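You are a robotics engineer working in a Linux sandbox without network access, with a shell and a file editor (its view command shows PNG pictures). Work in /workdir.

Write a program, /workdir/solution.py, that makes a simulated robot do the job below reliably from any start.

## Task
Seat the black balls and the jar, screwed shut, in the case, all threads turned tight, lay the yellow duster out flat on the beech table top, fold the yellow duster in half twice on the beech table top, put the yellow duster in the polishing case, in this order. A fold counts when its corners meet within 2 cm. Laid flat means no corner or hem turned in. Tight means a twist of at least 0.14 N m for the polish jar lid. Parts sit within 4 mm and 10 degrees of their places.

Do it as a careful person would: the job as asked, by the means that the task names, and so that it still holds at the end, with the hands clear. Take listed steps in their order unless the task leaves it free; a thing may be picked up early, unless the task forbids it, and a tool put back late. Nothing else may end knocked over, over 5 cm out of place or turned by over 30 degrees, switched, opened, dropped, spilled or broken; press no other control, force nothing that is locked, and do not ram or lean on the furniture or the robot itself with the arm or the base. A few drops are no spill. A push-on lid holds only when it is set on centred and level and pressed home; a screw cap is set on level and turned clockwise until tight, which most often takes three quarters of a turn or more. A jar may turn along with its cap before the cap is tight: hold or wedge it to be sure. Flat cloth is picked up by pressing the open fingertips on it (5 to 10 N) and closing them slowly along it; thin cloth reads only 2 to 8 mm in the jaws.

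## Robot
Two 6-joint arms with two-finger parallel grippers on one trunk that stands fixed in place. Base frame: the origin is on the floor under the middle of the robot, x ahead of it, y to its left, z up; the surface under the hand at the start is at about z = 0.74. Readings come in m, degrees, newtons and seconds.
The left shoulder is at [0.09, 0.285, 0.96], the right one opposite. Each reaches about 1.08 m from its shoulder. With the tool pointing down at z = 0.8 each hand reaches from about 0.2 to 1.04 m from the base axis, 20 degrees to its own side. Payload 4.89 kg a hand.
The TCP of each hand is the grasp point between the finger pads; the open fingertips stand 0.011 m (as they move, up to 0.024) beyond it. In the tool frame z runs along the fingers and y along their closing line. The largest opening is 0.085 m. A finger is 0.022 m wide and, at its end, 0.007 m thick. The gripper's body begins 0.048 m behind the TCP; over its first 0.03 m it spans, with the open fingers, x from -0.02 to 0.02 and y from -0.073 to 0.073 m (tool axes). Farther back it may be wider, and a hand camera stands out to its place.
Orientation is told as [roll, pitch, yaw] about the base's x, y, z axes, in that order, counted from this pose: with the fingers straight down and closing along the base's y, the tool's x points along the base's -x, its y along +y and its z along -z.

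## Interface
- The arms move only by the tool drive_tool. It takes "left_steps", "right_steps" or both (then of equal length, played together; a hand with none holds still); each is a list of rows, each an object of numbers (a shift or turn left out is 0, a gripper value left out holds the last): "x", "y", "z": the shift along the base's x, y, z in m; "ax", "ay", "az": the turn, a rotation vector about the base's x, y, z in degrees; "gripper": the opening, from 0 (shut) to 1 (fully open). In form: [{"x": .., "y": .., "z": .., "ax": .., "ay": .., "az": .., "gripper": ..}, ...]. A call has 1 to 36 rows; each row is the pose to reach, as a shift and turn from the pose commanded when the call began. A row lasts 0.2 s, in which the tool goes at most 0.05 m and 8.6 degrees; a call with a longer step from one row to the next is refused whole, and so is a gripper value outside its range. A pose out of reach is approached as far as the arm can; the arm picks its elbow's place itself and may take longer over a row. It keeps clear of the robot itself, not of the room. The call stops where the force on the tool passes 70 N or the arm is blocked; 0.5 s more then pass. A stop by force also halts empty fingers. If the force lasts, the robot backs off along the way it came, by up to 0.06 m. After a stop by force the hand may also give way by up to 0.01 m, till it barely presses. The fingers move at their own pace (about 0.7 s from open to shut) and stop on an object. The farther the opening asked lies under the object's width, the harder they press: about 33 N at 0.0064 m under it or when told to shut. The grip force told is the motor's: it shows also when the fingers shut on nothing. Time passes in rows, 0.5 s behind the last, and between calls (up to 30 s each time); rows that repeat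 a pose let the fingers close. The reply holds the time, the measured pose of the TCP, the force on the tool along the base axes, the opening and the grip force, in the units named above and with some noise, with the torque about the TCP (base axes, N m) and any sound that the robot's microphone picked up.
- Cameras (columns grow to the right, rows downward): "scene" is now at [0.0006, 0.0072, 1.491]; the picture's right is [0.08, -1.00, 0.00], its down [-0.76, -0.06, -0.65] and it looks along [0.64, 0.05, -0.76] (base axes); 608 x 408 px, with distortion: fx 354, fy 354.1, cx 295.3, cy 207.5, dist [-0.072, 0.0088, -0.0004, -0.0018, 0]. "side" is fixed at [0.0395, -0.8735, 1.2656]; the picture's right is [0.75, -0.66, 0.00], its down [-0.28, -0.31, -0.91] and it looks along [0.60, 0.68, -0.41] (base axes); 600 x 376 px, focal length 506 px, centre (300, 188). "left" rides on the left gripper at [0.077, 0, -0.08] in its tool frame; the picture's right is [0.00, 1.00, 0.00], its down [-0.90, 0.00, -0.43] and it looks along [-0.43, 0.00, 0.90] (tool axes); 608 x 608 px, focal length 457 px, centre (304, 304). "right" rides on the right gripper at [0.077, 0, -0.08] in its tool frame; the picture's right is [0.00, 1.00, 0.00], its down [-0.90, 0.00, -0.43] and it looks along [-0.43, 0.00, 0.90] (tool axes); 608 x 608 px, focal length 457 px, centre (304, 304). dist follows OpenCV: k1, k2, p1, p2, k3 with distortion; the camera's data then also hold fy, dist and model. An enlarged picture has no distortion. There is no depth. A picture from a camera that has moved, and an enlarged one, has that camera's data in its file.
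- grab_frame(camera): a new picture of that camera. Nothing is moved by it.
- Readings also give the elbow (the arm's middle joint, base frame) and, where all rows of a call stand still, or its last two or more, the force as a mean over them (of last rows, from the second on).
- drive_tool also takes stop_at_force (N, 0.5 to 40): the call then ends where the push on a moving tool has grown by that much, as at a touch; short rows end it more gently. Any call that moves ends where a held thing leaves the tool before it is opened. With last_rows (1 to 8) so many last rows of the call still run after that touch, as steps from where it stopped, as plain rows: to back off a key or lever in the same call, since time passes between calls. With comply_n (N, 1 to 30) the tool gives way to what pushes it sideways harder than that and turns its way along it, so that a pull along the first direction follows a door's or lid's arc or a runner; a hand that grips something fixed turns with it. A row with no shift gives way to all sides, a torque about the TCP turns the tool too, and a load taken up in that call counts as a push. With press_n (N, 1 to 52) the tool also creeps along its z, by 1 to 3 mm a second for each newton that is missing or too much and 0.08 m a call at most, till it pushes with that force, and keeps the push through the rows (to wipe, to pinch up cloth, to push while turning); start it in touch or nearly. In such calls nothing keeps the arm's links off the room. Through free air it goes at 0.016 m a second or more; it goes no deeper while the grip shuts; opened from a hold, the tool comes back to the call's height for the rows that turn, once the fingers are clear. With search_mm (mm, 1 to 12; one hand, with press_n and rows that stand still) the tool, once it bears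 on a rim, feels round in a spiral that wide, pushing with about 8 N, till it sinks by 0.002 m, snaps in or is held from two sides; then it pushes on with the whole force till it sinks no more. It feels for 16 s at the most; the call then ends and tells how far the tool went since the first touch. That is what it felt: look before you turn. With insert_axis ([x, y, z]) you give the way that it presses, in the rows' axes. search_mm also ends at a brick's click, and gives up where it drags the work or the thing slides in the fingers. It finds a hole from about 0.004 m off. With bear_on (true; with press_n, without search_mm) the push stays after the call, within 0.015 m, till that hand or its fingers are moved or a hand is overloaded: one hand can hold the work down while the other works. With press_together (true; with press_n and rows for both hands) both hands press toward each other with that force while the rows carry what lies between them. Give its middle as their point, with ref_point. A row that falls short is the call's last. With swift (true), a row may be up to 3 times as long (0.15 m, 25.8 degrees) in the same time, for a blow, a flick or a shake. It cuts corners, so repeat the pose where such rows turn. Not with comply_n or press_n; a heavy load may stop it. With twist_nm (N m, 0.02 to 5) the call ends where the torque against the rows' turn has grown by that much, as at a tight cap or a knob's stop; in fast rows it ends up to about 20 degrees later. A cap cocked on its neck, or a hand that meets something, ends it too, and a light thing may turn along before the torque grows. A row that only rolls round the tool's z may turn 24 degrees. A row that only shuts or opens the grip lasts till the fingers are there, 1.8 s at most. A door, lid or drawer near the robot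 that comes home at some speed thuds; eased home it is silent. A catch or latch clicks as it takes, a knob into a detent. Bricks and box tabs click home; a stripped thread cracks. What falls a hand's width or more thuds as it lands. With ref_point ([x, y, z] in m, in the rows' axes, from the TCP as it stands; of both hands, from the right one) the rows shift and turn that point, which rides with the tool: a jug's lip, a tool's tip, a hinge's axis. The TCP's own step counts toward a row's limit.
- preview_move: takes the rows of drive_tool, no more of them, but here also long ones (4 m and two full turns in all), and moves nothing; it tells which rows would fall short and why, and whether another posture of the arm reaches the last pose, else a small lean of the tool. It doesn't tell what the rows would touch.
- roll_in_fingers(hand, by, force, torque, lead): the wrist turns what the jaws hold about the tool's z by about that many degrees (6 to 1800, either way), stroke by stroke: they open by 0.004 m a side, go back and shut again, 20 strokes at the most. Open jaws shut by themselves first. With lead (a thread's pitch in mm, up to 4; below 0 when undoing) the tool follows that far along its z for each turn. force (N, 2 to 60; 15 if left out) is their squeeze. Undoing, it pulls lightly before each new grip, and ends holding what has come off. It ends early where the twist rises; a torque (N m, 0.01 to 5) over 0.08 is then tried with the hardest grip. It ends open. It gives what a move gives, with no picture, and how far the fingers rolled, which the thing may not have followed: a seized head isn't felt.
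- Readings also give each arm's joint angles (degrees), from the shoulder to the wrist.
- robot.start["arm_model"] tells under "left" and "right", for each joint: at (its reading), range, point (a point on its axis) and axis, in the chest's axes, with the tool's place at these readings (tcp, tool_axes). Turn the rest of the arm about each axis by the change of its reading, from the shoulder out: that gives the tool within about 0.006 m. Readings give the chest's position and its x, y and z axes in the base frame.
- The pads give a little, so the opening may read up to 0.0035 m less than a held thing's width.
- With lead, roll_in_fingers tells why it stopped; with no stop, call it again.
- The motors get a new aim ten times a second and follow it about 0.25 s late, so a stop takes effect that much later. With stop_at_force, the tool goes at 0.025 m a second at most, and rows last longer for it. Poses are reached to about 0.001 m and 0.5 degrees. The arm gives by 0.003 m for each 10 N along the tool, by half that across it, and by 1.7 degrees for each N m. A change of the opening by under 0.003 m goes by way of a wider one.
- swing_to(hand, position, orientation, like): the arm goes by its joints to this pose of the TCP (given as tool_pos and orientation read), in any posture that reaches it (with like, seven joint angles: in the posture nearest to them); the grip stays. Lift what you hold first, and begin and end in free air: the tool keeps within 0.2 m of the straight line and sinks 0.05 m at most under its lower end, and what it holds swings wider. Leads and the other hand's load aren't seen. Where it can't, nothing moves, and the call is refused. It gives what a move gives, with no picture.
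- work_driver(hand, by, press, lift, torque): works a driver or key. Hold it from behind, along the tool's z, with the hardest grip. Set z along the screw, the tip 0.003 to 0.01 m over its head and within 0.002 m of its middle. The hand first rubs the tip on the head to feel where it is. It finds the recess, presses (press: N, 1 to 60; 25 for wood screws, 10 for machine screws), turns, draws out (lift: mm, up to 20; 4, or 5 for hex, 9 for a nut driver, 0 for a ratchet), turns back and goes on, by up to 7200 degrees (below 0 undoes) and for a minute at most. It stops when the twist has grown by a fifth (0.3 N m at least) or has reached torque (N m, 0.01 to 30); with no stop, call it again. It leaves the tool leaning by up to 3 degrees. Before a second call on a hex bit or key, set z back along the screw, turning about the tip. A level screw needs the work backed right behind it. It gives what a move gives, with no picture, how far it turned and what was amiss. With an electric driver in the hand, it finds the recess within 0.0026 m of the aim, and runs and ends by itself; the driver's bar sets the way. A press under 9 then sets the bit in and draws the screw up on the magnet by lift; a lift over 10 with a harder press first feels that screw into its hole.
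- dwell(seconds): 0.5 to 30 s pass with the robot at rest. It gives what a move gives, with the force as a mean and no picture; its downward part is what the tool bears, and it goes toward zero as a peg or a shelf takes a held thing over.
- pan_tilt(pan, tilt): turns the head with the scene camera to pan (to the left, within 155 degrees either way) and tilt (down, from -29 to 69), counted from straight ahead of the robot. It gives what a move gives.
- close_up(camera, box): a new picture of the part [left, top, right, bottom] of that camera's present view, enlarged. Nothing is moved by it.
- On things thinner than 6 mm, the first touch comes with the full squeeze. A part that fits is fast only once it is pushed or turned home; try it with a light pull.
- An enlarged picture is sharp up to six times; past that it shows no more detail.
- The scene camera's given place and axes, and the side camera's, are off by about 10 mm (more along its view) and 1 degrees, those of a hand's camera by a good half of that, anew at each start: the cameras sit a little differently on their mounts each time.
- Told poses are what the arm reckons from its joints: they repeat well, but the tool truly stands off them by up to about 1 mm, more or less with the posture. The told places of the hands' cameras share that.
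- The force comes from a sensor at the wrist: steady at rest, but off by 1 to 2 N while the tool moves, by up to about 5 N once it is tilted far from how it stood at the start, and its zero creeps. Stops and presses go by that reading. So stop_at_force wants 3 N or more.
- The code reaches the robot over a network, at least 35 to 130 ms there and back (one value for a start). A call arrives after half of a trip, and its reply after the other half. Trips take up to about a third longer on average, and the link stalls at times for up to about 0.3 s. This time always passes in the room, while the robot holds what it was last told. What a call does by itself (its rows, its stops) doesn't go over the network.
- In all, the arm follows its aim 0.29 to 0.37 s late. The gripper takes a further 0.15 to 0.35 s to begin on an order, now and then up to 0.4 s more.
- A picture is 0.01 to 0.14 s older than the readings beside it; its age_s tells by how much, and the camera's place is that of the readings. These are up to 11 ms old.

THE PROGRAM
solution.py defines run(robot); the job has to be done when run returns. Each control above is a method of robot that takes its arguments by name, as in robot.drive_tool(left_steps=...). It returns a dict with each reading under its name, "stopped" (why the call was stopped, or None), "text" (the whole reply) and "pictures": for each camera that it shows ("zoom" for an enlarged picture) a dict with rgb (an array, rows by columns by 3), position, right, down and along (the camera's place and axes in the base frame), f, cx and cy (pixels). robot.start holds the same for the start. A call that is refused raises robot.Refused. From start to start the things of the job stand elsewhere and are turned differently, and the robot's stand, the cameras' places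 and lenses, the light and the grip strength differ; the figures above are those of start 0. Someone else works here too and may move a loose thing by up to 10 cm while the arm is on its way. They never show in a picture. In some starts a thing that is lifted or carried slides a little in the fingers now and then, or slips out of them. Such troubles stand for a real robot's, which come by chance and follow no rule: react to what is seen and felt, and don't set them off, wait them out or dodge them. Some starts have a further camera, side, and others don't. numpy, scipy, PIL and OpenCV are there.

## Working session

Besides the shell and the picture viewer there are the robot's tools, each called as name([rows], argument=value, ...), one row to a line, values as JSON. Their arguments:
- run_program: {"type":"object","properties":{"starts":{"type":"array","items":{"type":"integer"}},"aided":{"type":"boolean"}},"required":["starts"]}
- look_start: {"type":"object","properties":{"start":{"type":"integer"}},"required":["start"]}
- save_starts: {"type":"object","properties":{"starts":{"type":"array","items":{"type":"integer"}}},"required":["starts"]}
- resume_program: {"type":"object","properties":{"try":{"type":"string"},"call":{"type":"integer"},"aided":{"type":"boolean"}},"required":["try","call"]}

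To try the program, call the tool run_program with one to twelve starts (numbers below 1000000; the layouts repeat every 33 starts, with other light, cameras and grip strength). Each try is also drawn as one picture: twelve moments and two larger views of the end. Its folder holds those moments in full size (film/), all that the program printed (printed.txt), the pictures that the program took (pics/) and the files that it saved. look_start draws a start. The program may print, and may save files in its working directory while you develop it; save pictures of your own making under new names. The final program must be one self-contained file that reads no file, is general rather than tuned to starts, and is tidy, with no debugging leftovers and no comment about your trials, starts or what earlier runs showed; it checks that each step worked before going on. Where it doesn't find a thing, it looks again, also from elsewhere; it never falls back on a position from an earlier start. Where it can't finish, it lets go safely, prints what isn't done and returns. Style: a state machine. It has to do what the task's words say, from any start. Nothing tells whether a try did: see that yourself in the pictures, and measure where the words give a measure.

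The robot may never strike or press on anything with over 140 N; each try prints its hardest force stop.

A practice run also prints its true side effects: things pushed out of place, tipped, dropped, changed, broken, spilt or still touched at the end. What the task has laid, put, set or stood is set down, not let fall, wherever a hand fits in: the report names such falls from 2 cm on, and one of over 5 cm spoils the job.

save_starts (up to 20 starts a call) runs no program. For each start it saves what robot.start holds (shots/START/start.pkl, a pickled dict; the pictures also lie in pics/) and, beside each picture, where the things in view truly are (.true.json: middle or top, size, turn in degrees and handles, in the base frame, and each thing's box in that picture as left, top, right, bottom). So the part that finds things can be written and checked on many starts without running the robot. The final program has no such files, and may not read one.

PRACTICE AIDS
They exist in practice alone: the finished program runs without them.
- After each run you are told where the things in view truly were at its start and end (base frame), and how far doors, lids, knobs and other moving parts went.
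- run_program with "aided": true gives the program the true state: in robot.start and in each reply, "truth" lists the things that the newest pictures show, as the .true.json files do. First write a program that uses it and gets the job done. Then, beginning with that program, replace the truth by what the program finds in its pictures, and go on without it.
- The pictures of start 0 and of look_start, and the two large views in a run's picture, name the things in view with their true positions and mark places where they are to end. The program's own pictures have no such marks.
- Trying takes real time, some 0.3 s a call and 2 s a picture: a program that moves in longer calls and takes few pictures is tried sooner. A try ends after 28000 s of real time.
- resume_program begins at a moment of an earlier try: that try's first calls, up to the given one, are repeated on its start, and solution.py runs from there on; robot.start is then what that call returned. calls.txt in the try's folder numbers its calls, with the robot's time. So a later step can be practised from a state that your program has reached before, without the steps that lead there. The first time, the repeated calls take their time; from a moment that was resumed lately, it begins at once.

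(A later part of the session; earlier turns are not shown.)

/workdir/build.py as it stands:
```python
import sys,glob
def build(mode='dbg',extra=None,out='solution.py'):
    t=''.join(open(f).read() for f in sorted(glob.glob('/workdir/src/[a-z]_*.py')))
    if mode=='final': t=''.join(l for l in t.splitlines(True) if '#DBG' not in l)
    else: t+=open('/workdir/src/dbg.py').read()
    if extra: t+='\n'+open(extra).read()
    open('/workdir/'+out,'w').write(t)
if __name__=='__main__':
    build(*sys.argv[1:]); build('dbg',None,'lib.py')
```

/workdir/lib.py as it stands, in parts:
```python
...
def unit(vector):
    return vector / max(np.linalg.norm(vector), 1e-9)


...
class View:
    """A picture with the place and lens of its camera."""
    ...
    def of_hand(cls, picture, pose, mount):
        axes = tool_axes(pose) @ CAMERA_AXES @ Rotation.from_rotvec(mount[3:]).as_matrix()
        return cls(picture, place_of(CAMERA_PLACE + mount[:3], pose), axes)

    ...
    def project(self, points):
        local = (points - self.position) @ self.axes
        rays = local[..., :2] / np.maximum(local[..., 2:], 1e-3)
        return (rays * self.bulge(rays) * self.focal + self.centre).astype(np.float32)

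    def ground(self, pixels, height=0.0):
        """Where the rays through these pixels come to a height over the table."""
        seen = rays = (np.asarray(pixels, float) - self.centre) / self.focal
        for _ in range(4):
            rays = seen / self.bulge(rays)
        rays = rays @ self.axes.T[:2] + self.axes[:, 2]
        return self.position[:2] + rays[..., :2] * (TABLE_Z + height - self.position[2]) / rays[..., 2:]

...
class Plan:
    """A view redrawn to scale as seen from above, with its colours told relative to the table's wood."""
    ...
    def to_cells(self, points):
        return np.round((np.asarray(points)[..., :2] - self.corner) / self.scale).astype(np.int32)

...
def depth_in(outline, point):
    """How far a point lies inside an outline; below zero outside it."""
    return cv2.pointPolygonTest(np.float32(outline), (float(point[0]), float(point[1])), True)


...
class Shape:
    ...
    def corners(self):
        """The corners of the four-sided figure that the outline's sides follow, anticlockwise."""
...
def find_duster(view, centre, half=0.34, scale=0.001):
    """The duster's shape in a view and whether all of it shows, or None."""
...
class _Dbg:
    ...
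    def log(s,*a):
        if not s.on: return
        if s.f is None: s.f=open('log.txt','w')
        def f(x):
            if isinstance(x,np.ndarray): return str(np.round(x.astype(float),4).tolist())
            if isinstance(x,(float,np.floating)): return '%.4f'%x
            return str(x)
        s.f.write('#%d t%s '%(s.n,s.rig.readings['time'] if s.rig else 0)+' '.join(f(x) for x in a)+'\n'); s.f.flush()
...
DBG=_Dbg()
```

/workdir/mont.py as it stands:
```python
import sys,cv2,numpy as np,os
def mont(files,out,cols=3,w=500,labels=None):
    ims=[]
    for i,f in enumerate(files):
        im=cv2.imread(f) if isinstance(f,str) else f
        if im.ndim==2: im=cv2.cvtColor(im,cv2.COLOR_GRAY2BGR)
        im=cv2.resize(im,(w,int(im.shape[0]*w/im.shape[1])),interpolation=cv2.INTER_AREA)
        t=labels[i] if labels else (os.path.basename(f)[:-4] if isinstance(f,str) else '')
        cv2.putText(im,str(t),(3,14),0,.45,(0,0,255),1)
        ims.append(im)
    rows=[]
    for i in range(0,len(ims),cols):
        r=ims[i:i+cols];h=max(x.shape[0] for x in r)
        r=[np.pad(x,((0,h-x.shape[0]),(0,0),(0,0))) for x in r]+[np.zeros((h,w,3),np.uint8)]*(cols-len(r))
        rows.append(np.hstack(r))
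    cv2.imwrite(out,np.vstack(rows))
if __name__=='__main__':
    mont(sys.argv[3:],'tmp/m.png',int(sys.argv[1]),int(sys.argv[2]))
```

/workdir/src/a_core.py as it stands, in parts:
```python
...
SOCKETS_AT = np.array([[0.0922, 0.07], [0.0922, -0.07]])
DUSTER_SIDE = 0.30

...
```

run_program(starts=[4,6,7,9,17,18,19,20,24,25,28,10], aided=true)

```text
start 4: the program ran to its end; ended at 330 s after 159 calls; force stops 0; side effects: none; picture: runs/005_start4/film.png
truly, at the start (base frame, m): polish jar middle [0.598, -0.414, 0.763], turned -132.0 degrees; black ball middle [0.524, -0.089, 0.746], turned 78.0 degrees; black ball middle [0.668, -0.42, 0.746], turned 67.0 degrees; polish jar lid middle [0.566, -0.218, 0.746], turned -69.0 degrees; yellow duster middle [0.774, 0.408, 0.76], its own corners [[0.772, 0.415, 0.741], [0.726, 0.313, 0.741], [0.751, 0.429, 0.785], [0.846, 0.535, 0.741]], 23% lying open; beech table top top [0.793, 0.08, 0.74], turned 90.0 degrees; polishing case top [0.729, -0.235, 0.745], turned -90.0 degrees; ball rest middle [0.567, -0.318, 0.744], turned 0.0 degrees; polishing case middle [0.763, -0.235, 0.75], turned -90.0 degrees
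truly, at the end (base frame, m): polish jar middle [0.598, -0.414, 0.763], turned -132.0 degrees; black ball middle [0.524, -0.089, 0.746], turned 78.0 degrees; black ball middle [0.668, -0.42, 0.746], turned 67.0 degrees; polish jar lid middle [0.566, -0.218, 0.746], turned -69.0 degrees; yellow duster middle [0.67, 0.101, 0.741], its own corners [[0.532, -0.046, 0.756], [0.813, -0.028, 0.748], [0.805, 0.25, 0.741], [0.524, 0.233, 0.742]], 99% lying open; beech table top top [0.793, 0.08, 0.74], turned 90.0 degrees; polishing case top [0.729, -0.235, 0.745], turned -90.0 degrees; ball rest middle [0.567, -0.318, 0.744], turned 0.0 degrees; polishing case middle [0.763, -0.235, 0.75], turned -90.0 degrees
truly, parts that move: light switch rocker turns from -7 (shut) to 7 (open) degrees: 7 at the start, 7 to 7 on the way, 7 at the end

start 6: the program ran to its end; ended at 310 s after 154 calls; force stops 0; side effects: none; picture: runs/005_start6/film.png
truly, at the start (base frame, m): polish jar middle [0.471, -0.128, 0.763], turned -101.0 degrees; black ball middle [0.476, -0.289, 0.746], turned 142.0 degrees; black ball middle [0.468, -0.212, 0.746], turned -122.0 degrees; polish jar lid middle [0.5, -0.565, 0.746], turned 164.0 degrees; yellow duster middle [0.647, 0.259, 0.761], its own corners [[0.683, 0.241, 0.741], [0.658, 0.166, 0.741], [0.585, 0.265, 0.764], [0.681, 0.401, 0.741]], 23% lying open; beech table top top [0.693, -0.02, 0.74], turned 90.0 degrees; polishing case top [0.629, -0.335, 0.745], turned -90.0 degrees; ball rest middle [0.467, -0.418, 0.744], turned 0.0 degrees; polishing case middle [0.663, -0.335, 0.75], turned -90.0 degrees
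truly, at the end (base frame, m): polish jar middle [0.463, -0.14, 0.763], turned -94.0 degrees; black ball middle [0.476, -0.289, 0.746], turned 142.0 degrees; black ball middle [0.468, -0.212, 0.746], turned -122.0 degrees; polish jar lid middle [0.5, -0.565, 0.746], turned 164.0 degrees; yellow duster middle [0.602, 0.023, 0.741], its own corners [[0.468, 0.169, 0.75], [0.467, -0.105, 0.741], [0.739, -0.128, 0.748], [0.746, 0.149, 0.741]], 98% lying open; beech table top top [0.693, -0.02, 0.74], turned 90.0 degrees; polishing case top [0.629, -0.335, 0.745], turned -90.0 degrees; polishing case middle [0.663, -0.335, 0.75], turned -90.0 degrees; ball rest middle [0.467, -0.418, 0.744], turned 0.0 degrees
truly, parts that move: light switch rocker turns from -7 (shut) to 7 (open) degrees: 7 at the start, 7 to 7 on the way, 7 at the end
2 the left hand has no hold of the duster
5 the right hand has no hold of the duster

start 7: the program ran to its end; ended at 274 s after 145 calls; force stops 0; side effects: none; picture: runs/005_start7/film.png
truly, at the start (base frame, m): polish jar middle [0.464, -0.13, 0.762], turned 63.0 degrees; black ball middle [0.507, -0.438, 0.746], turned -16.0 degrees; black ball middle [0.533, -0.221, 0.746], turned 129.0 degrees; polish jar lid middle [0.666, -0.063, 0.746], turned 150.0 degrees; yellow duster middle [0.69, 0.392, 0.757], its own corners [[0.688, 0.4, 0.741], [0.64, 0.299, 0.742], [0.712, 0.32, 0.741], [0.771, 0.489, 0.741]], 28% lying open; beech table top top [0.743, 0.03, 0.74], turned 90.0 degrees; polishing case top [0.679, -0.285, 0.745], turned -90.0 degrees; ball rest middle [0.517, -0.368, 0.744], turned 0.0 degrees; polishing case middle [0.713, -0.285, 0.75], turned -90.0 degrees
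truly, at the end (base frame, m): polish jar middle [0.464, -0.13, 0.762], turned 63.0 degrees; black ball middle [0.507, -0.438, 0.746], turned -16.0 degrees; polish jar lid middle [0.666, -0.063, 0.746], turned 150.0 degrees; yellow duster middle [0.755, 0.091, 0.744], its own corners [[0.811, 0.249, 0.745], [0.778, -0.024, 0.75], [0.621, -0.049, 0.749], [0.663, 0.221, 0.749]], 66% lying open; beech table top top [0.743, 0.03, 0.74], turned 90.0 degrees; polishing case top [0.679, -0.285, 0.745], turned -90.0 degrees; polishing case middle [0.713, -0.285, 0.75], turned -90.0 degrees; light switch rocker middle [1.034, 0.5, 1.143], turned to 7.0 degrees (shut -7.0, open 7.0)
truly, parts that move: light switch rocker turns from -7 (shut) to 7 (open) degrees: 7 at the start, 7 to 7 on the way, 7 at the end
1 the left hand has no hold of the duster

start 9: the program ran to its end; ended at 325 s after 157 calls; force stops 0; side effects: none; picture: runs/005_start9/film.png
truly, at the start (base frame, m): polish jar middle [0.52, -0.039, 0.763], turned -142.0 degrees; black ball middle [0.553, -0.45, 0.746], turned -70.0 degrees; black ball middle [0.497, -0.233, 0.746], turned 177.0 degrees; polish jar lid middle [0.487, -0.127, 0.746], turned 172.0 degrees; yellow duster middle [0.693, 0.479, 0.753], its own corners [[0.721, 0.483, 0.741], [0.749, 0.377, 0.742], [0.618, 0.484, 0.742], [0.691, 0.62, 0.741]], 24% lying open; beech table top top [0.743, 0.08, 0.74], turned 90.0 degrees; polishing case top [0.679, -0.235, 0.745], turned -90.0 degrees; ball rest middle [0.517, -0.318, 0.744], turned 0.0 degrees; polishing case middle [0.713, -0.235, 0.75], turned -90.0 degrees
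truly, at the end (base frame, m): polish jar middle [0.519, -0.043, 0.763], turned -136.0 degrees; black ball middle [0.553, -0.45, 0.746], turned -70.0 degrees; black ball middle [0.497, -0.233, 0.746], turned 177.0 degrees; polish jar lid middle [0.487, -0.127, 0.746], turned 172.0 degrees; yellow duster middle [0.758, 0.141, 0.745], its own corners [[0.687, -0.006, 0.752], [0.709, 0.051, 0.741], [0.735, 0.274, 0.741], [0.725, 0.203, 0.751]], 46% lying open; beech table top top [0.743, 0.08, 0.74], turned 90.0 degrees; polishing case top [0.679, -0.235, 0.745], turned -90.0 degrees; polishing case middle [0.713, -0.235, 0.75], turned -90.0 degrees; light switch rocker middle [1.034, 0.55, 1.143], turned to 7.0 degrees (shut -7.0, open 7.0)
truly, parts that move: light switch rocker turns from -7 (shut) to 7 (open) degrees: 7 at the start, 7 to 7 on the way, 7 at the end
3 the left hand has no hold of the duster

start 17: the program ran to its end; ended at 327 s after 157 calls; force stops 0; side effects: none; picture: runs/005_start17/film.png
truly, at the start (base frame, m): polish jar middle [0.478, -0.107, 0.763], turned -27.0 degrees; black ball middle [0.58, -0.449, 0.746], turned 155.0 degrees; black ball middle [0.386, -0.229, 0.746], turned -108.0 degrees; polish jar lid middle [0.432, -0.193, 0.746], turned -94.0 degrees; yellow duster middle [0.577, 0.387, 0.759], its own corners [[0.575, 0.401, 0.741], [0.506, 0.304, 0.741], [0.671, 0.345, 0.741], [0.618, 0.496, 0.741]], 28% lying open; beech table top top [0.643, 0.03, 0.74], turned 90.0 degrees; polishing case top [0.579, -0.285, 0.745], turned -90.0 degrees; polishing case middle [0.613, -0.285, 0.75], turned -90.0 degrees; ball rest middle [0.417, -0.368, 0.744], turned 0.0 degrees
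truly, at the end (base frame, m): polish jar middle [0.478, -0.107, 0.763], turned -27.0 degrees; black ball middle [0.58, -0.449, 0.746], turned 155.0 degrees; black ball middle [0.386, -0.229, 0.746], turned -108.0 degrees; polish jar lid middle [0.432, -0.193, 0.746], turned -94.0 degrees; yellow duster middle [0.551, 0.095, 0.742], its own corners [[0.685, 0.241, 0.751], [0.419, 0.217, 0.741], [0.415, -0.039, 0.754], [0.686, -0.035, 0.749]], 96% lying open; beech table top top [0.643, 0.03, 0.74], turned 90.0 degrees; polishing case top [0.579, -0.285, 0.745], turned -90.0 degrees; ball rest middle [0.417, -0.368, 0.744], turned 0.0 degrees; polishing case middle [0.613, -0.285, 0.75], turned -90.0 degrees
truly, parts that move: light switch rocker turns from -7 (shut) to 7 (open) degrees: 7 at the start, 7 to 7 on the way, 7 at the end

start 18: the program ran to its end; ended at 334 s after 159 calls; force stops 0; side effects: none; picture: runs/005_start18/film.png
truly, at the start (base frame, m): polish jar middle [0.603, -0.259, 0.763], turned -174.0 degrees; black ball middle [0.745, -0.132, 0.746], turned 20.0 degrees; black ball middle [0.605, -0.196, 0.746], turned -118.0 degrees; polish jar lid middle [0.712, -0.494, 0.746], turned 35.0 degrees; yellow duster middle [0.696, 0.377, 0.762], its own corners [[0.704, 0.39, 0.741], [0.729, 0.297, 0.741], [0.664, 0.344, 0.787], [0.67, 0.509, 0.741]], 20% lying open; beech table top top [0.843, 0.03, 0.74], turned 90.0 degrees; polishing case top [0.779, -0.285, 0.745], turned -90.0 degrees; ball rest middle [0.617, -0.368, 0.744], turned 0.0 degrees; polishing case middle [0.813, -0.285, 0.75], turned -90.0 degrees
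truly, at the end (base frame, m): polish jar middle [0.603, -0.259, 0.763], turned -174.0 degrees; black ball middle [0.745, -0.137, 0.746], turned 14.0 degrees; black ball middle [0.605, -0.196, 0.746], turned -118.0 degrees; polish jar lid middle [0.712, -0.494, 0.746], turned 35.0 degrees; yellow duster middle [0.726, 0.037, 0.741], its own corners [[0.866, 0.177, 0.752], [0.586, 0.17, 0.741], [0.588, -0.112, 0.756], [0.859, -0.097, 0.741]], 99% lying open; beech table top top [0.843, 0.03, 0.74], turned 90.0 degrees; polishing case top [0.779, -0.285, 0.745], turned -90.0 degrees; ball rest middle [0.617, -0.368, 0.744], turned 0.0 degrees; polishing case middle [0.813, -0.285, 0.75], turned -90.0 degrees
truly, parts that move: light switch rocker turns from -7 (shut) to 7 (open) degrees: 7 at the start, 7 to 7 on the way, 7 at the end

start 19: the program ran to its end; ended at 312 s after 150 calls; force stops 0; side effects: none; picture: runs/005_start19/film.png
truly, at the start (base frame, m): polish jar middle [0.557, -0.103, 0.763], turned 0.0 degrees; black ball middle [0.532, -0.26, 0.746], turned 7.0 degrees; black ball middle [0.478, -0.421, 0.746], turned 87.0 degrees; polish jar lid middle [0.559, -0.474, 0.746], turned -26.0 degrees; yellow duster middle [0.682, 0.378, 0.756], its own corners [[0.704, 0.382, 0.741], [0.728, 0.291, 0.741], [0.626, 0.34, 0.747], [0.683, 0.527, 0.741]], 24% lying open; beech table top top [0.743, 0.03, 0.74], turned 90.0 degrees; polishing case top [0.679, -0.285, 0.745], turned -90.0 degrees; ball rest middle [0.517, -0.368, 0.744], turned 0.0 degrees; polishing case middle [0.713, -0.285, 0.75], turned -90.0 degrees; light switch rocker middle [1.033, 0.5, 1.143], turned to 7.0 degrees (shut -7.0, open 7.0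)
truly, at the end (base frame, m): polish jar middle [0.557, -0.103, 0.763], turned 0.0 degrees; polish jar lid middle [0.559, -0.474, 0.746], turned -26.0 degrees; yellow duster middle [0.662, 0.088, 0.741], its own corners [[0.802, -0.057, 0.743], [0.527, -0.046, 0.748], [0.522, 0.229, 0.742], [0.793, 0.221, 0.741]], 95% lying open; beech table top top [0.743, 0.03, 0.74], turned 90.0 degrees; polishing case top [0.679, -0.285, 0.745], turned -90.0 degrees; ball rest middle [0.517, -0.368, 0.744], turned 0.0 degrees; polishing case middle [0.713, -0.285, 0.75], turned -90.0 degrees
truly, parts that move: light switch rocker turns from -7 (shut) to 7 (open) degrees: 7 at the start, 7 to 7 on the way, 7 at the end
0 the left hand has no hold of the duster
1 the left hand has no hold of the duster

start 20: the program ran to its end; ended at 269 s after 135 calls; force stops 0; side effects: none; picture: runs/005_start20/film.png
truly, at the start (base frame, m): polish jar middle [0.673, -0.099, 0.763], turned -171.0 degrees; black ball middle [0.765, -0.329, 0.746], turned 27.0 degrees; polish jar lid middle [0.673, -0.18, 0.746], turned -36.0 degrees; yellow duster middle [0.851, 0.407, 0.759], its own corners [[0.865, 0.403, 0.741], [0.836, 0.302, 0.746], [0.847, 0.419, 0.797], [0.901, 0.54, 0.741]], 24% lying open; beech table top top [0.893, 0.13, 0.74], turned 90.0 degrees; polishing case top [0.829, -0.185, 0.745], turned -90.0 degrees; ball rest middle [0.667, -0.268, 0.744], turned 0.0 degrees; polishing case middle [0.863, -0.185, 0.75], turned -90.0 degrees
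truly, at the end (base frame, m): polish jar middle [0.673, -0.099, 0.763], turned -171.0 degrees; black ball middle [0.765, -0.329, 0.746], turned 27.0 degrees; polish jar lid middle [0.673, -0.18, 0.746], turned -36.0 degrees; yellow duster middle [0.759, 0.116, 0.742], its own corners [[0.606, 0.241, 0.758], [0.637, -0.03, 0.746], [0.918, -0.017, 0.741], [0.883, 0.269, 0.741]], 97% lying open; beech table top top [0.893, 0.13, 0.74], turned 90.0 degrees; polishing case top [0.829, -0.185, 0.745], turned -90.0 degrees; polishing case middle [0.863, -0.185, 0.75], turned -90.0 degrees; ball rest middle [0.667, -0.268, 0.744], turned 0.0 degrees
truly, parts that move: light switch rocker turns from -7 (shut) to 7 (open) degrees: 7 at the start, 7 to 7 on the way, 7 at the end
2 the right hand fell short of its goal
3 the right hand has no hold of the duster
5 the right hand has no hold of the duster

start 24: the program ran to its end; ended at 211 s after 111 calls; force stops 0; side effects: none; picture: runs/005_start24/film.png
truly, at the start (base frame, m): polish jar middle [0.681, -0.256, 0.763], turned -148.0 degrees; black ball middle [0.696, -0.591, 0.746], turned -155.0 degrees; black ball middle [0.736, -0.593, 0.746], turned -167.0 degrees; polish jar lid middle [0.671, -0.35, 0.746], turned 120.0 degrees; yellow duster middle [0.85, 0.206, 0.758], its own corners [[0.878, 0.193, 0.741], [0.828, 0.102, 0.744], [0.827, 0.239, 0.787], [0.898, 0.339, 0.741]], 22% lying open; beech table top top [0.893, -0.12, 0.74], turned 90.0 degrees; polishing case top [0.829, -0.435, 0.745], turned -90.0 degrees; ball rest middle [0.667, -0.518, 0.744], turned 0.0 degrees; polishing case middle [0.863, -0.435, 0.75], turned -90.0 degrees
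truly, at the end (base frame, m): polish jar middle [0.681, -0.256, 0.763], turned -148.0 degrees; black ball middle [0.696, -0.591, 0.746], turned -155.0 degrees; black ball middle [0.736, -0.593, 0.746], turned -167.0 degrees; polish jar lid middle [0.671, -0.35, 0.746], turned 120.0 degrees; yellow duster middle [0.807, 0.0, 0.741], its own corners [[0.667, -0.14, 0.754], [0.944, -0.134, 0.749], [0.944, 0.145, 0.741], [0.669, 0.132, 0.741]], 97% lying open; beech table top top [0.893, -0.12, 0.74], turned 90.0 degrees; polishing case top [0.829, -0.435, 0.745], turned -90.0 degrees; ball rest middle [0.667, -0.518, 0.744], turned 0.0 degrees
truly, parts that move: light switch rocker turns from -7 (shut) to 7 (open) degrees: 7 at the start, 7 to 7 on the way, 7 at the end
3 the right hand fell short of its goal
4 the right hand fell short of its goal
5 the left hand fell short of its goal

start 25: the program ran to its end; ended at 208 s after 112 calls; force stops 0; side effects: none; picture: runs/005_start25/film.png
truly, at the start (base frame, m): polish jar middle [0.661, -0.321, 0.763], turned -50.0 degrees; black ball middle [0.784, -0.584, 0.746], turned 24.0 degrees; black ball middle [0.627, -0.415, 0.746], turned 43.0 degrees; polish jar lid middle [0.724, -0.525, 0.746], turned -69.0 degrees; yellow duster middle [0.857, 0.317, 0.758], its own corners [[0.868, 0.316, 0.74], [0.822, 0.235, 0.741], [0.933, 0.322, 0.776], [0.931, 0.443, 0.741]], 27% lying open; beech table top top [0.893, -0.02, 0.74], turned 90.0 degrees; polishing case top [0.829, -0.335, 0.745], turned -90.0 degrees; ball rest middle [0.667, -0.418, 0.744], turned 0.0 degrees; polishing case middle [0.863, -0.335, 0.75], turned -90.0 degrees
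truly, at the end (base frame, m): polish jar middle [0.661, -0.321, 0.763], turned -50.0 degrees; black ball middle [0.784, -0.584, 0.746], turned 24.0 degrees; black ball middle [0.627, -0.415, 0.746], turned 43.0 degrees; polish jar lid middle [0.724, -0.525, 0.746], turned -69.0 degrees; yellow duster middle [0.809, 0.005, 0.741], its own corners [[0.664, -0.131, 0.754], [0.946, -0.133, 0.748], [0.931, 0.144, 0.741], [0.671, 0.14, 0.741]], 97% lying open; beech table top top [0.893, -0.02, 0.74], turned 90.0 degrees; polishing case top [0.829, -0.335, 0.745], turned -90.0 degrees; ball rest middle [0.667, -0.418, 0.744], turned 0.0 degrees
truly, parts that move: light switch rocker turns from -7 (shut) to 7 (open) degrees: 7 at the start, 7 to 7 on the way, 7 at the end
3 the right hand fell short of its goal
4 the right hand fell short of its goal
5 the left hand fell short of its goal

start 28: the program ran to its end; ended at 328 s after 157 calls; force stops 0; side effects: none; picture: runs/005_start28/film.png
truly, at the start (base frame, m): polish jar middle [0.609, -0.231, 0.763], turned -143.0 degrees; black ball middle [0.573, -0.294, 0.746], turned -9.0 degrees; black ball middle [0.645, -0.29, 0.746], turned -27.0 degrees; polish jar lid middle [0.715, -0.499, 0.746], turned -127.0 degrees; yellow duster middle [0.823, 0.329, 0.759], its own corners [[0.824, 0.334, 0.741], [0.801, 0.231, 0.741], [0.826, 0.288, 0.773], [0.865, 0.461, 0.741]], 23% lying open; beech table top top [0.843, 0.03, 0.74], turned 90.0 degrees; polishing case top [0.779, -0.285, 0.745], turned -90.0 degrees; ball rest middle [0.617, -0.368, 0.744], turned 0.0 degrees; polishing case middle [0.813, -0.285, 0.75], turned -90.0 degrees
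truly, at the end (base frame, m): polish jar middle [0.609, -0.231, 0.763], turned -143.0 degrees; polish jar lid middle [0.715, -0.499, 0.746], turned -127.0 degrees; yellow duster middle [0.764, 0.054, 0.741], its own corners [[0.897, 0.196, 0.752], [0.62, 0.181, 0.748], [0.63, -0.096, 0.741], [0.885, -0.061, 0.741]], 95% lying open; beech table top top [0.843, 0.03, 0.74], turned 90.0 degrees; polishing case top [0.779, -0.285, 0.745], turned -90.0 degrees; polishing case middle [0.813, -0.285, 0.75], turned -90.0 degrees; ball rest middle [0.617, -0.368, 0.744], turned 0.0 degrees
truly, parts that move: light switch rocker turns from -7 (shut) to 7 (open) degrees: 7 at the start, 7 to 7 on the way, 7 at the end
4 the left hand fell short of its goal

start 10: the program ran to its end; ended at 333 s after 157 calls; force stops 0; side effects: none; picture: runs/005_start10/film.png
truly, at the start (base frame, m): polish jar middle [0.475, -0.491, 0.763], turned -69.0 degrees; black ball middle [0.233, -0.771, 0.746], turned -24.0 degrees; black ball middle [0.163, -0.675, 0.746], turned -87.0 degrees; polish jar lid middle [0.335, -0.531, 0.746], turned -160.0 degrees; yellow duster middle [0.912, -0.26, 0.757], its own corners [[0.917, -0.239, 0.741], [0.84, -0.313, 0.741], [0.987, -0.338, 0.741], [0.978, -0.172, 0.741]], 29% lying open; beech table top top [0.688, -0.504, 0.74], turned 45.0 degrees; polishing case top [0.42, -0.682, 0.745], turned -135.0 degrees; ball rest middle [0.247, -0.626, 0.744], turned -45.0 degrees
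truly, at the end (base frame, m): polish jar middle [0.475, -0.491, 0.763], turned -69.0 degrees; polish jar lid middle [0.335, -0.531, 0.746], turned -160.0 degrees; yellow duster middle [0.707, -0.361, 0.742], its own corners [[0.82, -0.288, 0.751], [0.724, -0.524, 0.742], [0.516, -0.369, 0.755], [0.716, -0.176, 0.748]], 79% lying open; beech table top top [0.688, -0.504, 0.74], turned 45.0 degrees; polishing case top [0.42, -0.682, 0.745], turned -135.0 degrees; polishing case middle [0.444, -0.706, 0.75], turned -135.0 degrees; ball rest middle [0.247, -0.626, 0.744], turned -45.0 degrees
truly, parts that move: light switch rocker turns from -7 (shut) to 7 (open) degrees: 7 at the start, 7 to 7 on the way, 7 at the end
4 the left hand has no hold of the duster
```

```bash
cd /workdir && sed -i 's/^DUSTER_SIDE = 0.30/DUSTER_SIDE = 0.28/' src/a_core.py && python3 build.py && cat > an.py <<'E'
import sys,pickle,glob,json,os
sys.path.insert(0,'/workdir')
from lib import *
from mont import mont
def load(d):
    P=pickle.load(open(d+'/pics.pkl','rb'))
    for p in P: p['dir']=d
    return P
def view(p):
    q=dict(p['pic']);q['rgb']=cv2.imdecode(q['rgb'],1)
    return View(q) if p['pose'] is None else View.of_hand(q,p['pose'],p['mount'])
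def dirs(n): return sorted(glob.glob(f'/workdir/runs/{int(n):03d}_*'),key=lambda d:int(''.join(c for c in d.split('start')[1].split('_')[0] if c.isdigit())))
def true(p,name,key='centre'): return [t for t in (p['truth'] or []) if t['name']==name and key in t]
def top(p,half=0.22,mark=True):
    v=view(p);c=v.ground([304,226]);s=find_duster(v,c)
    if s: c=s.centre
    pl=Plan(v,c,half,0.001,0.002);im=pl.rgb[...,::-1].copy()
    if mark:
        for t in true(p,'yellow duster'):
            for k in t['own_corners']: cv2.circle(im,tuple(map(int,pl.to_cells(v.ground(v.project(np.array(k)),0.002)))),3,(255,0,0),-1)
        for k in p.get('picks',[]): cv2.circle(im,tuple(map(int,pl.to_cells(k))),9,(0,0,255),2)
    return np.ascontiguousarray(im.transpose(1,0,2)[::-1,::-1])
def states(n,cols=6,w=160,sel=None):
    ims=[];lab=[]
    for d in dirs(n):
        s=d.split('start')[1]
        if sel and s not in sel: continue
        P=[p for p in load(d) if p['tag']=='duster']
        r=[top(p) for p in P];l=[f"{s} #{p['n']}" for p in P]
        k=-len(r)%cols;ims+=r+[np.zeros((10,10,3),'u1')]*k;lab+=l+['']*k
    return ims,lab
E
python3 -c "
from an import *
i,l=states(5);mont(i,'tmp/m.png',12,165,l)"; grep -h -E "mount|real sec| table " runs/005_start{4,10,20,24}/log.txt
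```

```text
#15 t19.1 mount [-0.0037, 0.0005, 0.0084, 0.0001, -0.0003, 0.0051] 1006 0.1283
#30 t40.2 mount [0.0014, 0.0037, -0.0017, 0.0119, 0.0065, -0.0093] 988 0.1156
#41 t61.8 table [0.794, 0.08] 0.0000 [0.294, 0.6]
#159 t330.1 real seconds 443.2265 cpu 7.2143
#15 t19.3 mount [0.0082, -0.0028, -0.0015, -0.0049, 0.0015, 0.0035] 950 0.1334
#30 t44.5 mount [0.0041, 0.0042, -0.0031, 0.001, 0.0069, 0.0019] 790 0.1375
#40 t61.8 table [0.687, -0.505] -45.0000 [0.2942, 0.601]
#157 t332.6 real seconds 510.9319 cpu 8.0568
#15 t21.1 mount [-0.0053, -0.0, 0.0114, -0.0099, -0.0073, -0.0048] 1002 0.1248
#30 t42.6 mount [0.004, 0.0011, -0.0046, -0.0003, -0.0037, 0.0053] 968 0.1419
#41 t65.3 table [0.894, 0.13] -0.0000 [0.294, 0.602]
#135 t268.5 real seconds 345.6267 cpu 6.5803
#15 t19.7 mount [0.0022, -0.0024, 0.0026, 0.0013, -0.0041, 0.004] 1000 0.2071
#30 t41.9 mount [-0.0041, 0.0047, 0.0097, -0.0023, -0.0014, -0.0124] 1002 0.1010
#41 t64.1 table [0.892, -0.12] -0.0000 [0.292, 0.6]
#111 t211.0 real seconds 281.4920 cpu 6.2389
```

View /workdir/tmp/m.png

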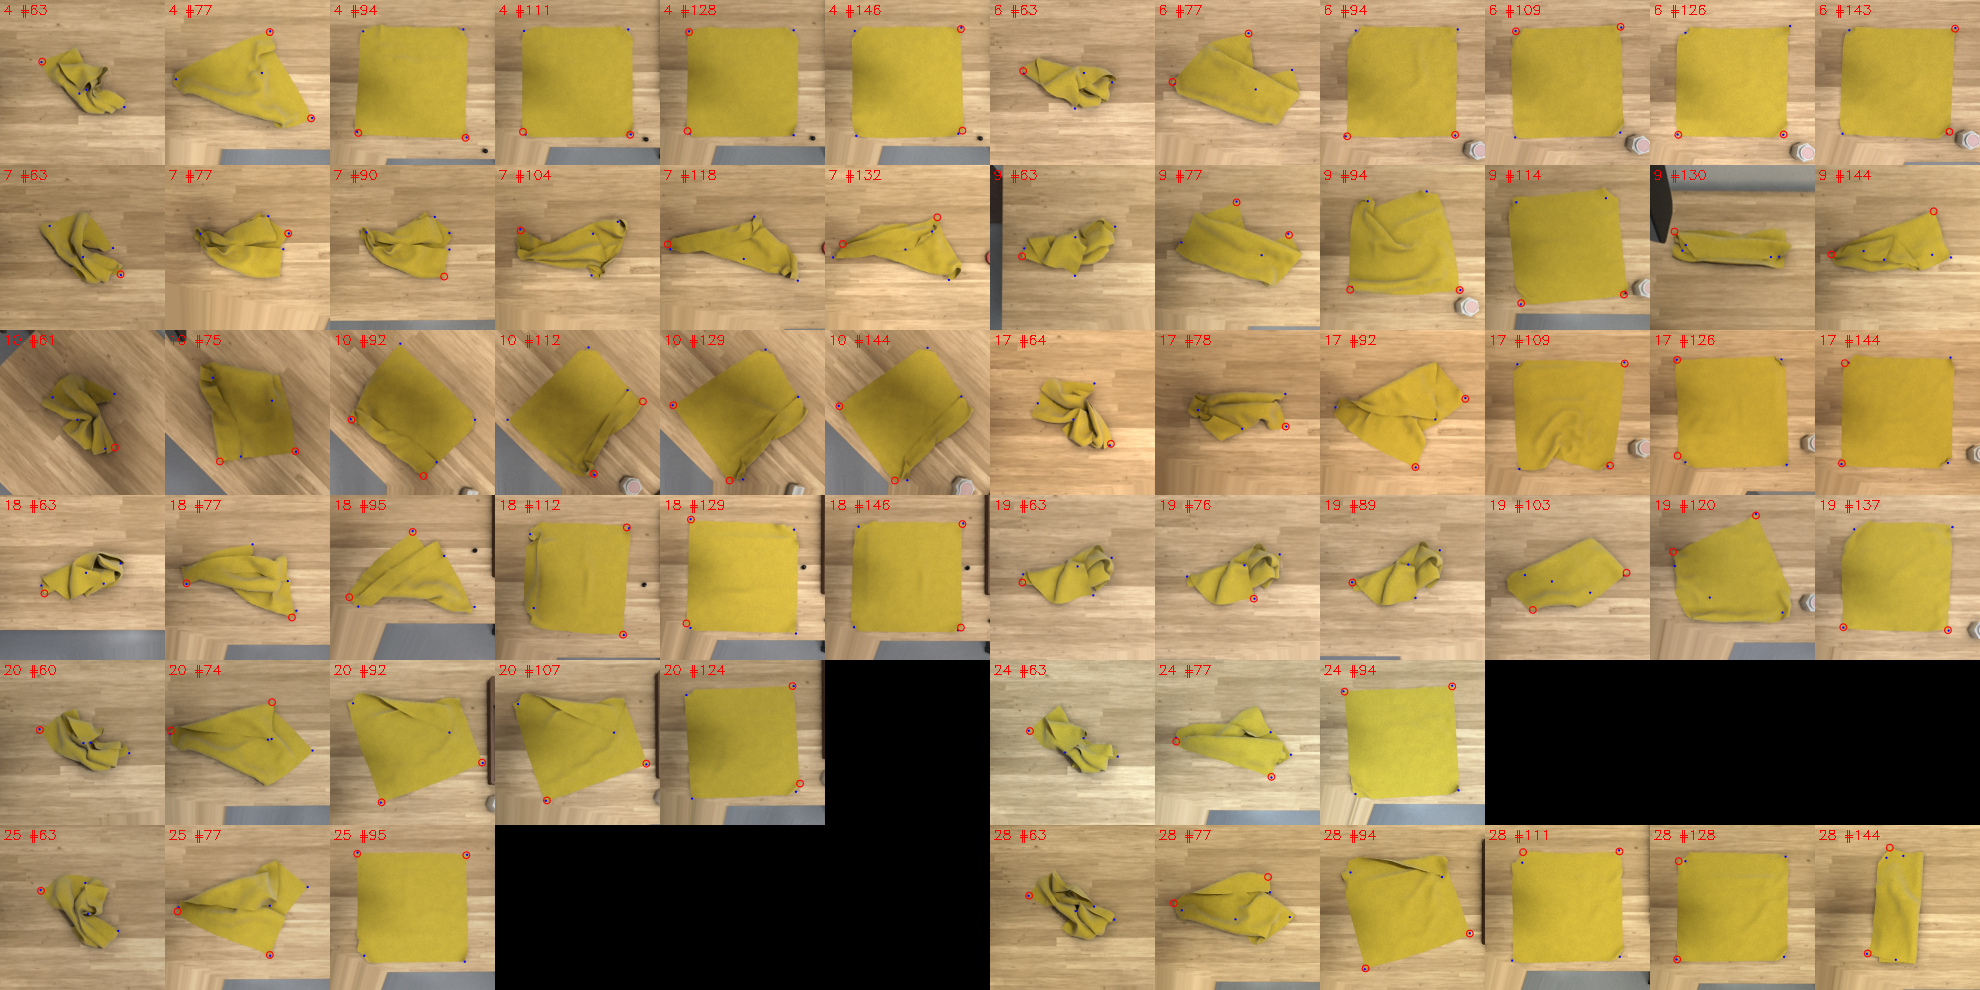

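```bash
cd /workdir
python3 -c "
from an import *
ims=[]
for s,n in ((4,94),(4,146),(24,94),(17,126),(19,137),(28,128)):
    p=[p for p in load(f'runs/005_start{s}') if p['n']==n][0]
    v=view(p);sh=find_duster(v,v.ground([304,226]));c=sh.corners()
    print(s,n,round(sh.cover,3),true(p,'yellow duster')[0]['lies_open'],[round(-depth_in(sh.outline,k),4) for k in c],np.linalg.norm(c-np.roll(c,1,0),axis=1).round(3))
    for k in c: ims.append(Plan(v,k+0.015*unit(sh.centre-k),0.04,0.0004).rgb[...,::-1].copy())
mont(ims,'tmp/m.png',8,200)"; for s in 24 20 28; do grep -B3 -m1 "fell short" runs/005_start$s/log.txt | cut -c1-520; done;  grep -B7 -m1 "no hold" runs/005_start6/log.txt | cut -c1-330
```

```text
4 94 1.073 0.96 [0.0098, 0.0099, 0.0015, 0.0152] [0.285 0.291 0.294 0.295]
4 146 1.087 0.98 [0.0136, 0.0145, 0.0127, 0.0051] [0.289 0.296 0.297 0.292]
24 94 1.058 0.96 [0.0011, 0.0145, 0.0119, 0.0024] [0.291 0.289 0.287 0.289]
17 126 1.074 0.97 [0.0046, 0.0207, 0.0081, 0.015] [0.293 0.289 0.292 0.294]
19 137 1.024 0.92 [0.0243, 0.0103, 0.0042, 0.014] [0.282 0.278 0.288 0.294]
28 128 1.068 0.97 [0.022, 0.006, 0.0124, 0.009] [0.294 0.293 0.294 0.283]
#106 t201.3   . drive_tool {'left_steps': 1, 'right_steps': 1} l [0.9275, 0.1305, 0.7718] [-42.6, 1.8, -0.8] w 0.0349 g 0.0000 F [0.3, 0.4, -0.4] Tz -0.0100 r [0.9272, -0.1316, 0.7712] [48.4, 1.7, 0.6] w 0.0352 g 0.0000 F [1.0, -0.2, 0.2] Tz -0.0100 
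#107 t202.4   . drive_tool {'left_steps': 6, 'right_steps': 6} l [0.9493, 0.1393, 0.7827] [-42.1, 2.1, 0.1] w 0.0349 g 0.1000 F [0.3, -0.6, -0.2] Tz 0.0000 r [0.95, -0.1392, 0.7833] [47.9, 2.3, -0.3] w 0.0349 g 0.0000 F [0.4, -0.3, 0.5] Tz 0.0100 left hand out of reach, approached as far as the arm can: row 2 (row 2: joint 3 at its end (1 is at the shoulder); short by 0.01 m and 0.0 degrees)|right hand out of reach, approached as far as the arm can: row 2 (row 2: joint 3 at its end (1 is at the shoulder); short by 
#108 t203.6   . drive_tool {'right_steps': 19} r [0.9482, -0.1398, 0.8167] [47.9, 2.5, -0.2] w 0.0349 g 0.1000 F [0.6, -0.5, 0.2] Tz -0.0100 right hand out of reach, approached as far as the arm can: row 2 (row 2: joint 3 at its end (1 is at the shoulder); short by 0.034 m and 0.0 degrees)
#108 t203.6 SETBACK the right hand fell short of its goal
#86 t155.6   . drive_tool {'left_steps': 1, 'right_steps': 1} l [0.9298, 0.2623, 0.772] [-39.7, -0.0, 0.1] w 0.0348 g 0.1000 F [-0.4, 0.1, -0.2] Tz 0.0000 r [0.9251, -0.0036, 0.7714] [57.4, 11.4, 3.6] w 0.0352 g 0.0000 F [0.0, -0.3, 0.3] Tz 0.0100 
#87 t156.8   . drive_tool {'left_steps': 6, 'right_steps': 6} l [0.9601, 0.2619, 0.7872] [-39.7, -0.0, 0.1] w 0.0348 g 0.1000 F [-0.4, 0.1, -0.1] Tz 0.0000 r [0.9403, -0.0039, 0.7796] [57.4, 11.5, 3.6] w 0.0352 g 0.0000 F [-0.1, -0.6, 0.1] Tz 0.0200 right hand out of reach, approached as far as the arm can: row 2 (row 2: joint 3 at its end (1 is at the shoulder); short by 0.017 m and 0.0 degrees)
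#88 t158.0   . drive_tool {'right_steps': 21} r [0.9389, -0.0043, 0.8263] [57.4, 11.9, 3.7] w 0.0352 g 0.0000 F [-0.1, -0.5, -0.1] Tz 0.0100 right hand out of reach, approached as far as the arm can: row 2 (row 2: joint 3 at its end (1 is at the shoulder); short by 0.024 m and 0.0 degrees)
#88 t158.0 SETBACK the right hand fell short of its goal
#135 t272.4   . drive_tool {'left_steps': 1, 'right_steps': 1} l [0.8683, 0.1928, 0.767] [-37.8, -0.5, 0.0] w 0.0020 g 33.0000 F [-5.1, 0.1, 1.0] Tz 0.0100 r [0.6252, 0.1958, 0.7668] [36.0, 0.5, -0.4] w 0.0017 g 32.9000 F [6.8, -0.5, 0.2] Tz -0.0100 
#136 t273.7   . drive_tool {'left_steps': 3, 'right_steps': 3} l [0.8681, 0.1925, 0.797] [-37.7, -0.5, 0.0] w 0.0020 g 32.6000 F [-4.3, 0.9, -0.1] Tz 0.0200 r [0.6247, 0.1957, 0.7962] [36.0, 0.4, -0.3] w 0.0017 g 33.0000 F [5.6, -1.3, -1.0] Tz 0.0100 
#137 t276.3   . drive_tool {'left_steps': 25, 'right_steps': 25} l [0.8684, 0.126, 1.1172] [-37.5, 11.1, -1.9] w 0.0020 g 32.5000 F [-8.2, 0.7, -0.4] Tz 0.0300 r [0.6285, 0.1291, 1.1235] [36.0, -0.0, 0.2] w 0.0017 g 32.3000 F [8.5, 0.3, -0.7] Tz 0.0000 left hand out of reach, approached as far as the arm can: row 9 (row 9: the arm would meet the other arm; short by 0.006 m and 1.0 degrees)
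#137 t276.3 SETBACK the left hand fell short of its goal
#96 t171.6   . drive_tool {'left_steps': 4, 'right_steps': 4} l [0.5158, 0.1965, 0.7817] [45.7, 0.0, -0.3] w 0.0405 g 0.0000 F [-0.8, -0.1, -0.1] Tz 0.0100 r [0.5189, -0.073, 0.7821] [-38.3, -0.2, 0.1] w 0.0405 g 0.1000 F [-0.1, 0.0, 0.3] Tz -0.0100 
#97 t174.0   . drive_tool {'left_steps': 9, 'stop_at_force': 4.0} l [0.5169, 0.1965, 0.7633] [45.7, 0.1, -0.4] w 0.0405 g 0.1000 F [0.4, 0.0, 0.6] Tz 0.0100 stopped in row 9 (left hand): the force on the tool changed by as much as was asked; the commanded pose now lies on the row's line, as far along as the tool got
#98 t176.4   . drive_tool {'right_steps': 9, 'stop_at_force': 4.0} r [0.5191, -0.0727, 0.7638] [-38.3, -0.1, 0.2] w 0.0409 g 0.0000 F [-0.9, -0.3, 0.7] Tz -0.0100 stopped in row 9 (right hand): the force on the tool changed by as much as was asked; the commanded pose now lies on the row's line, as far along as the tool got
#99 t180.2   . drive_tool {'left_steps': 7, 'right_steps': 7, 'press_n': 7} l [0.5168, 0.1954, 0.765] [45.4, 0.2, -0.6] w 0.0000 g 22.8000 F [0.2, -3.1, 6.6] Tz -0.0100 r [0.5195, -0.0715, 0.7654] [-38.1, 0.3, 0.4] w 0.0021 g 27.7000 F [0.8, 4.6, 6.1] Tz -0.0200 
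#100 t181.7   . drive_tool {'left_steps': 4, 'right_steps': 4} l [0.5159, 0.1966, 0.7686] [45.5, -0.1, -0.5] w 0.0000 g 22.9000 F [-1.0, -0.4, -0.7] Tz -0.0100 r [0.5189, -0.0731, 0.7674] [-38.1, 0.1, -0.1] w 0.0015 g 27.7000 F [-0.3, 0.1, -0.3] Tz -0.0200 
#101 t182.7   . drive_tool {'left_steps': 1, 'right_steps': 1} l [0.516, 0.1966, 0.7688] [45.5, 0.0, -0.4] w 0.0000 g 22.9000 F [-1.0, 0.0, -0.5] Tz 0.0000 r [0.5189, -0.073, 0.7674] [-38.1, 0.1, -0.1] w 0.0015 g 27.7000 F [-0.4, 0.2, -0.3] Tz -0.0100 
#102 t184.0   . drive_tool {'left_steps': 3, 'right_steps': 3} l [0.5159, 0.1965, 0.798] [45.5, 0.0, -0.4] w 0.0000 g 22.1000 F [-1.0, 0.0, -0.4] Tz 0.0000 r [0.5184, -0.0735, 0.7978] [-38.1, 0.1, -0.1] w 0.0015 g 27.9000 F [-0.2, 0.1, -0.4] Tz -0.0200 
#102 t184.0 SETBACK the left hand has no hold of the duster
```

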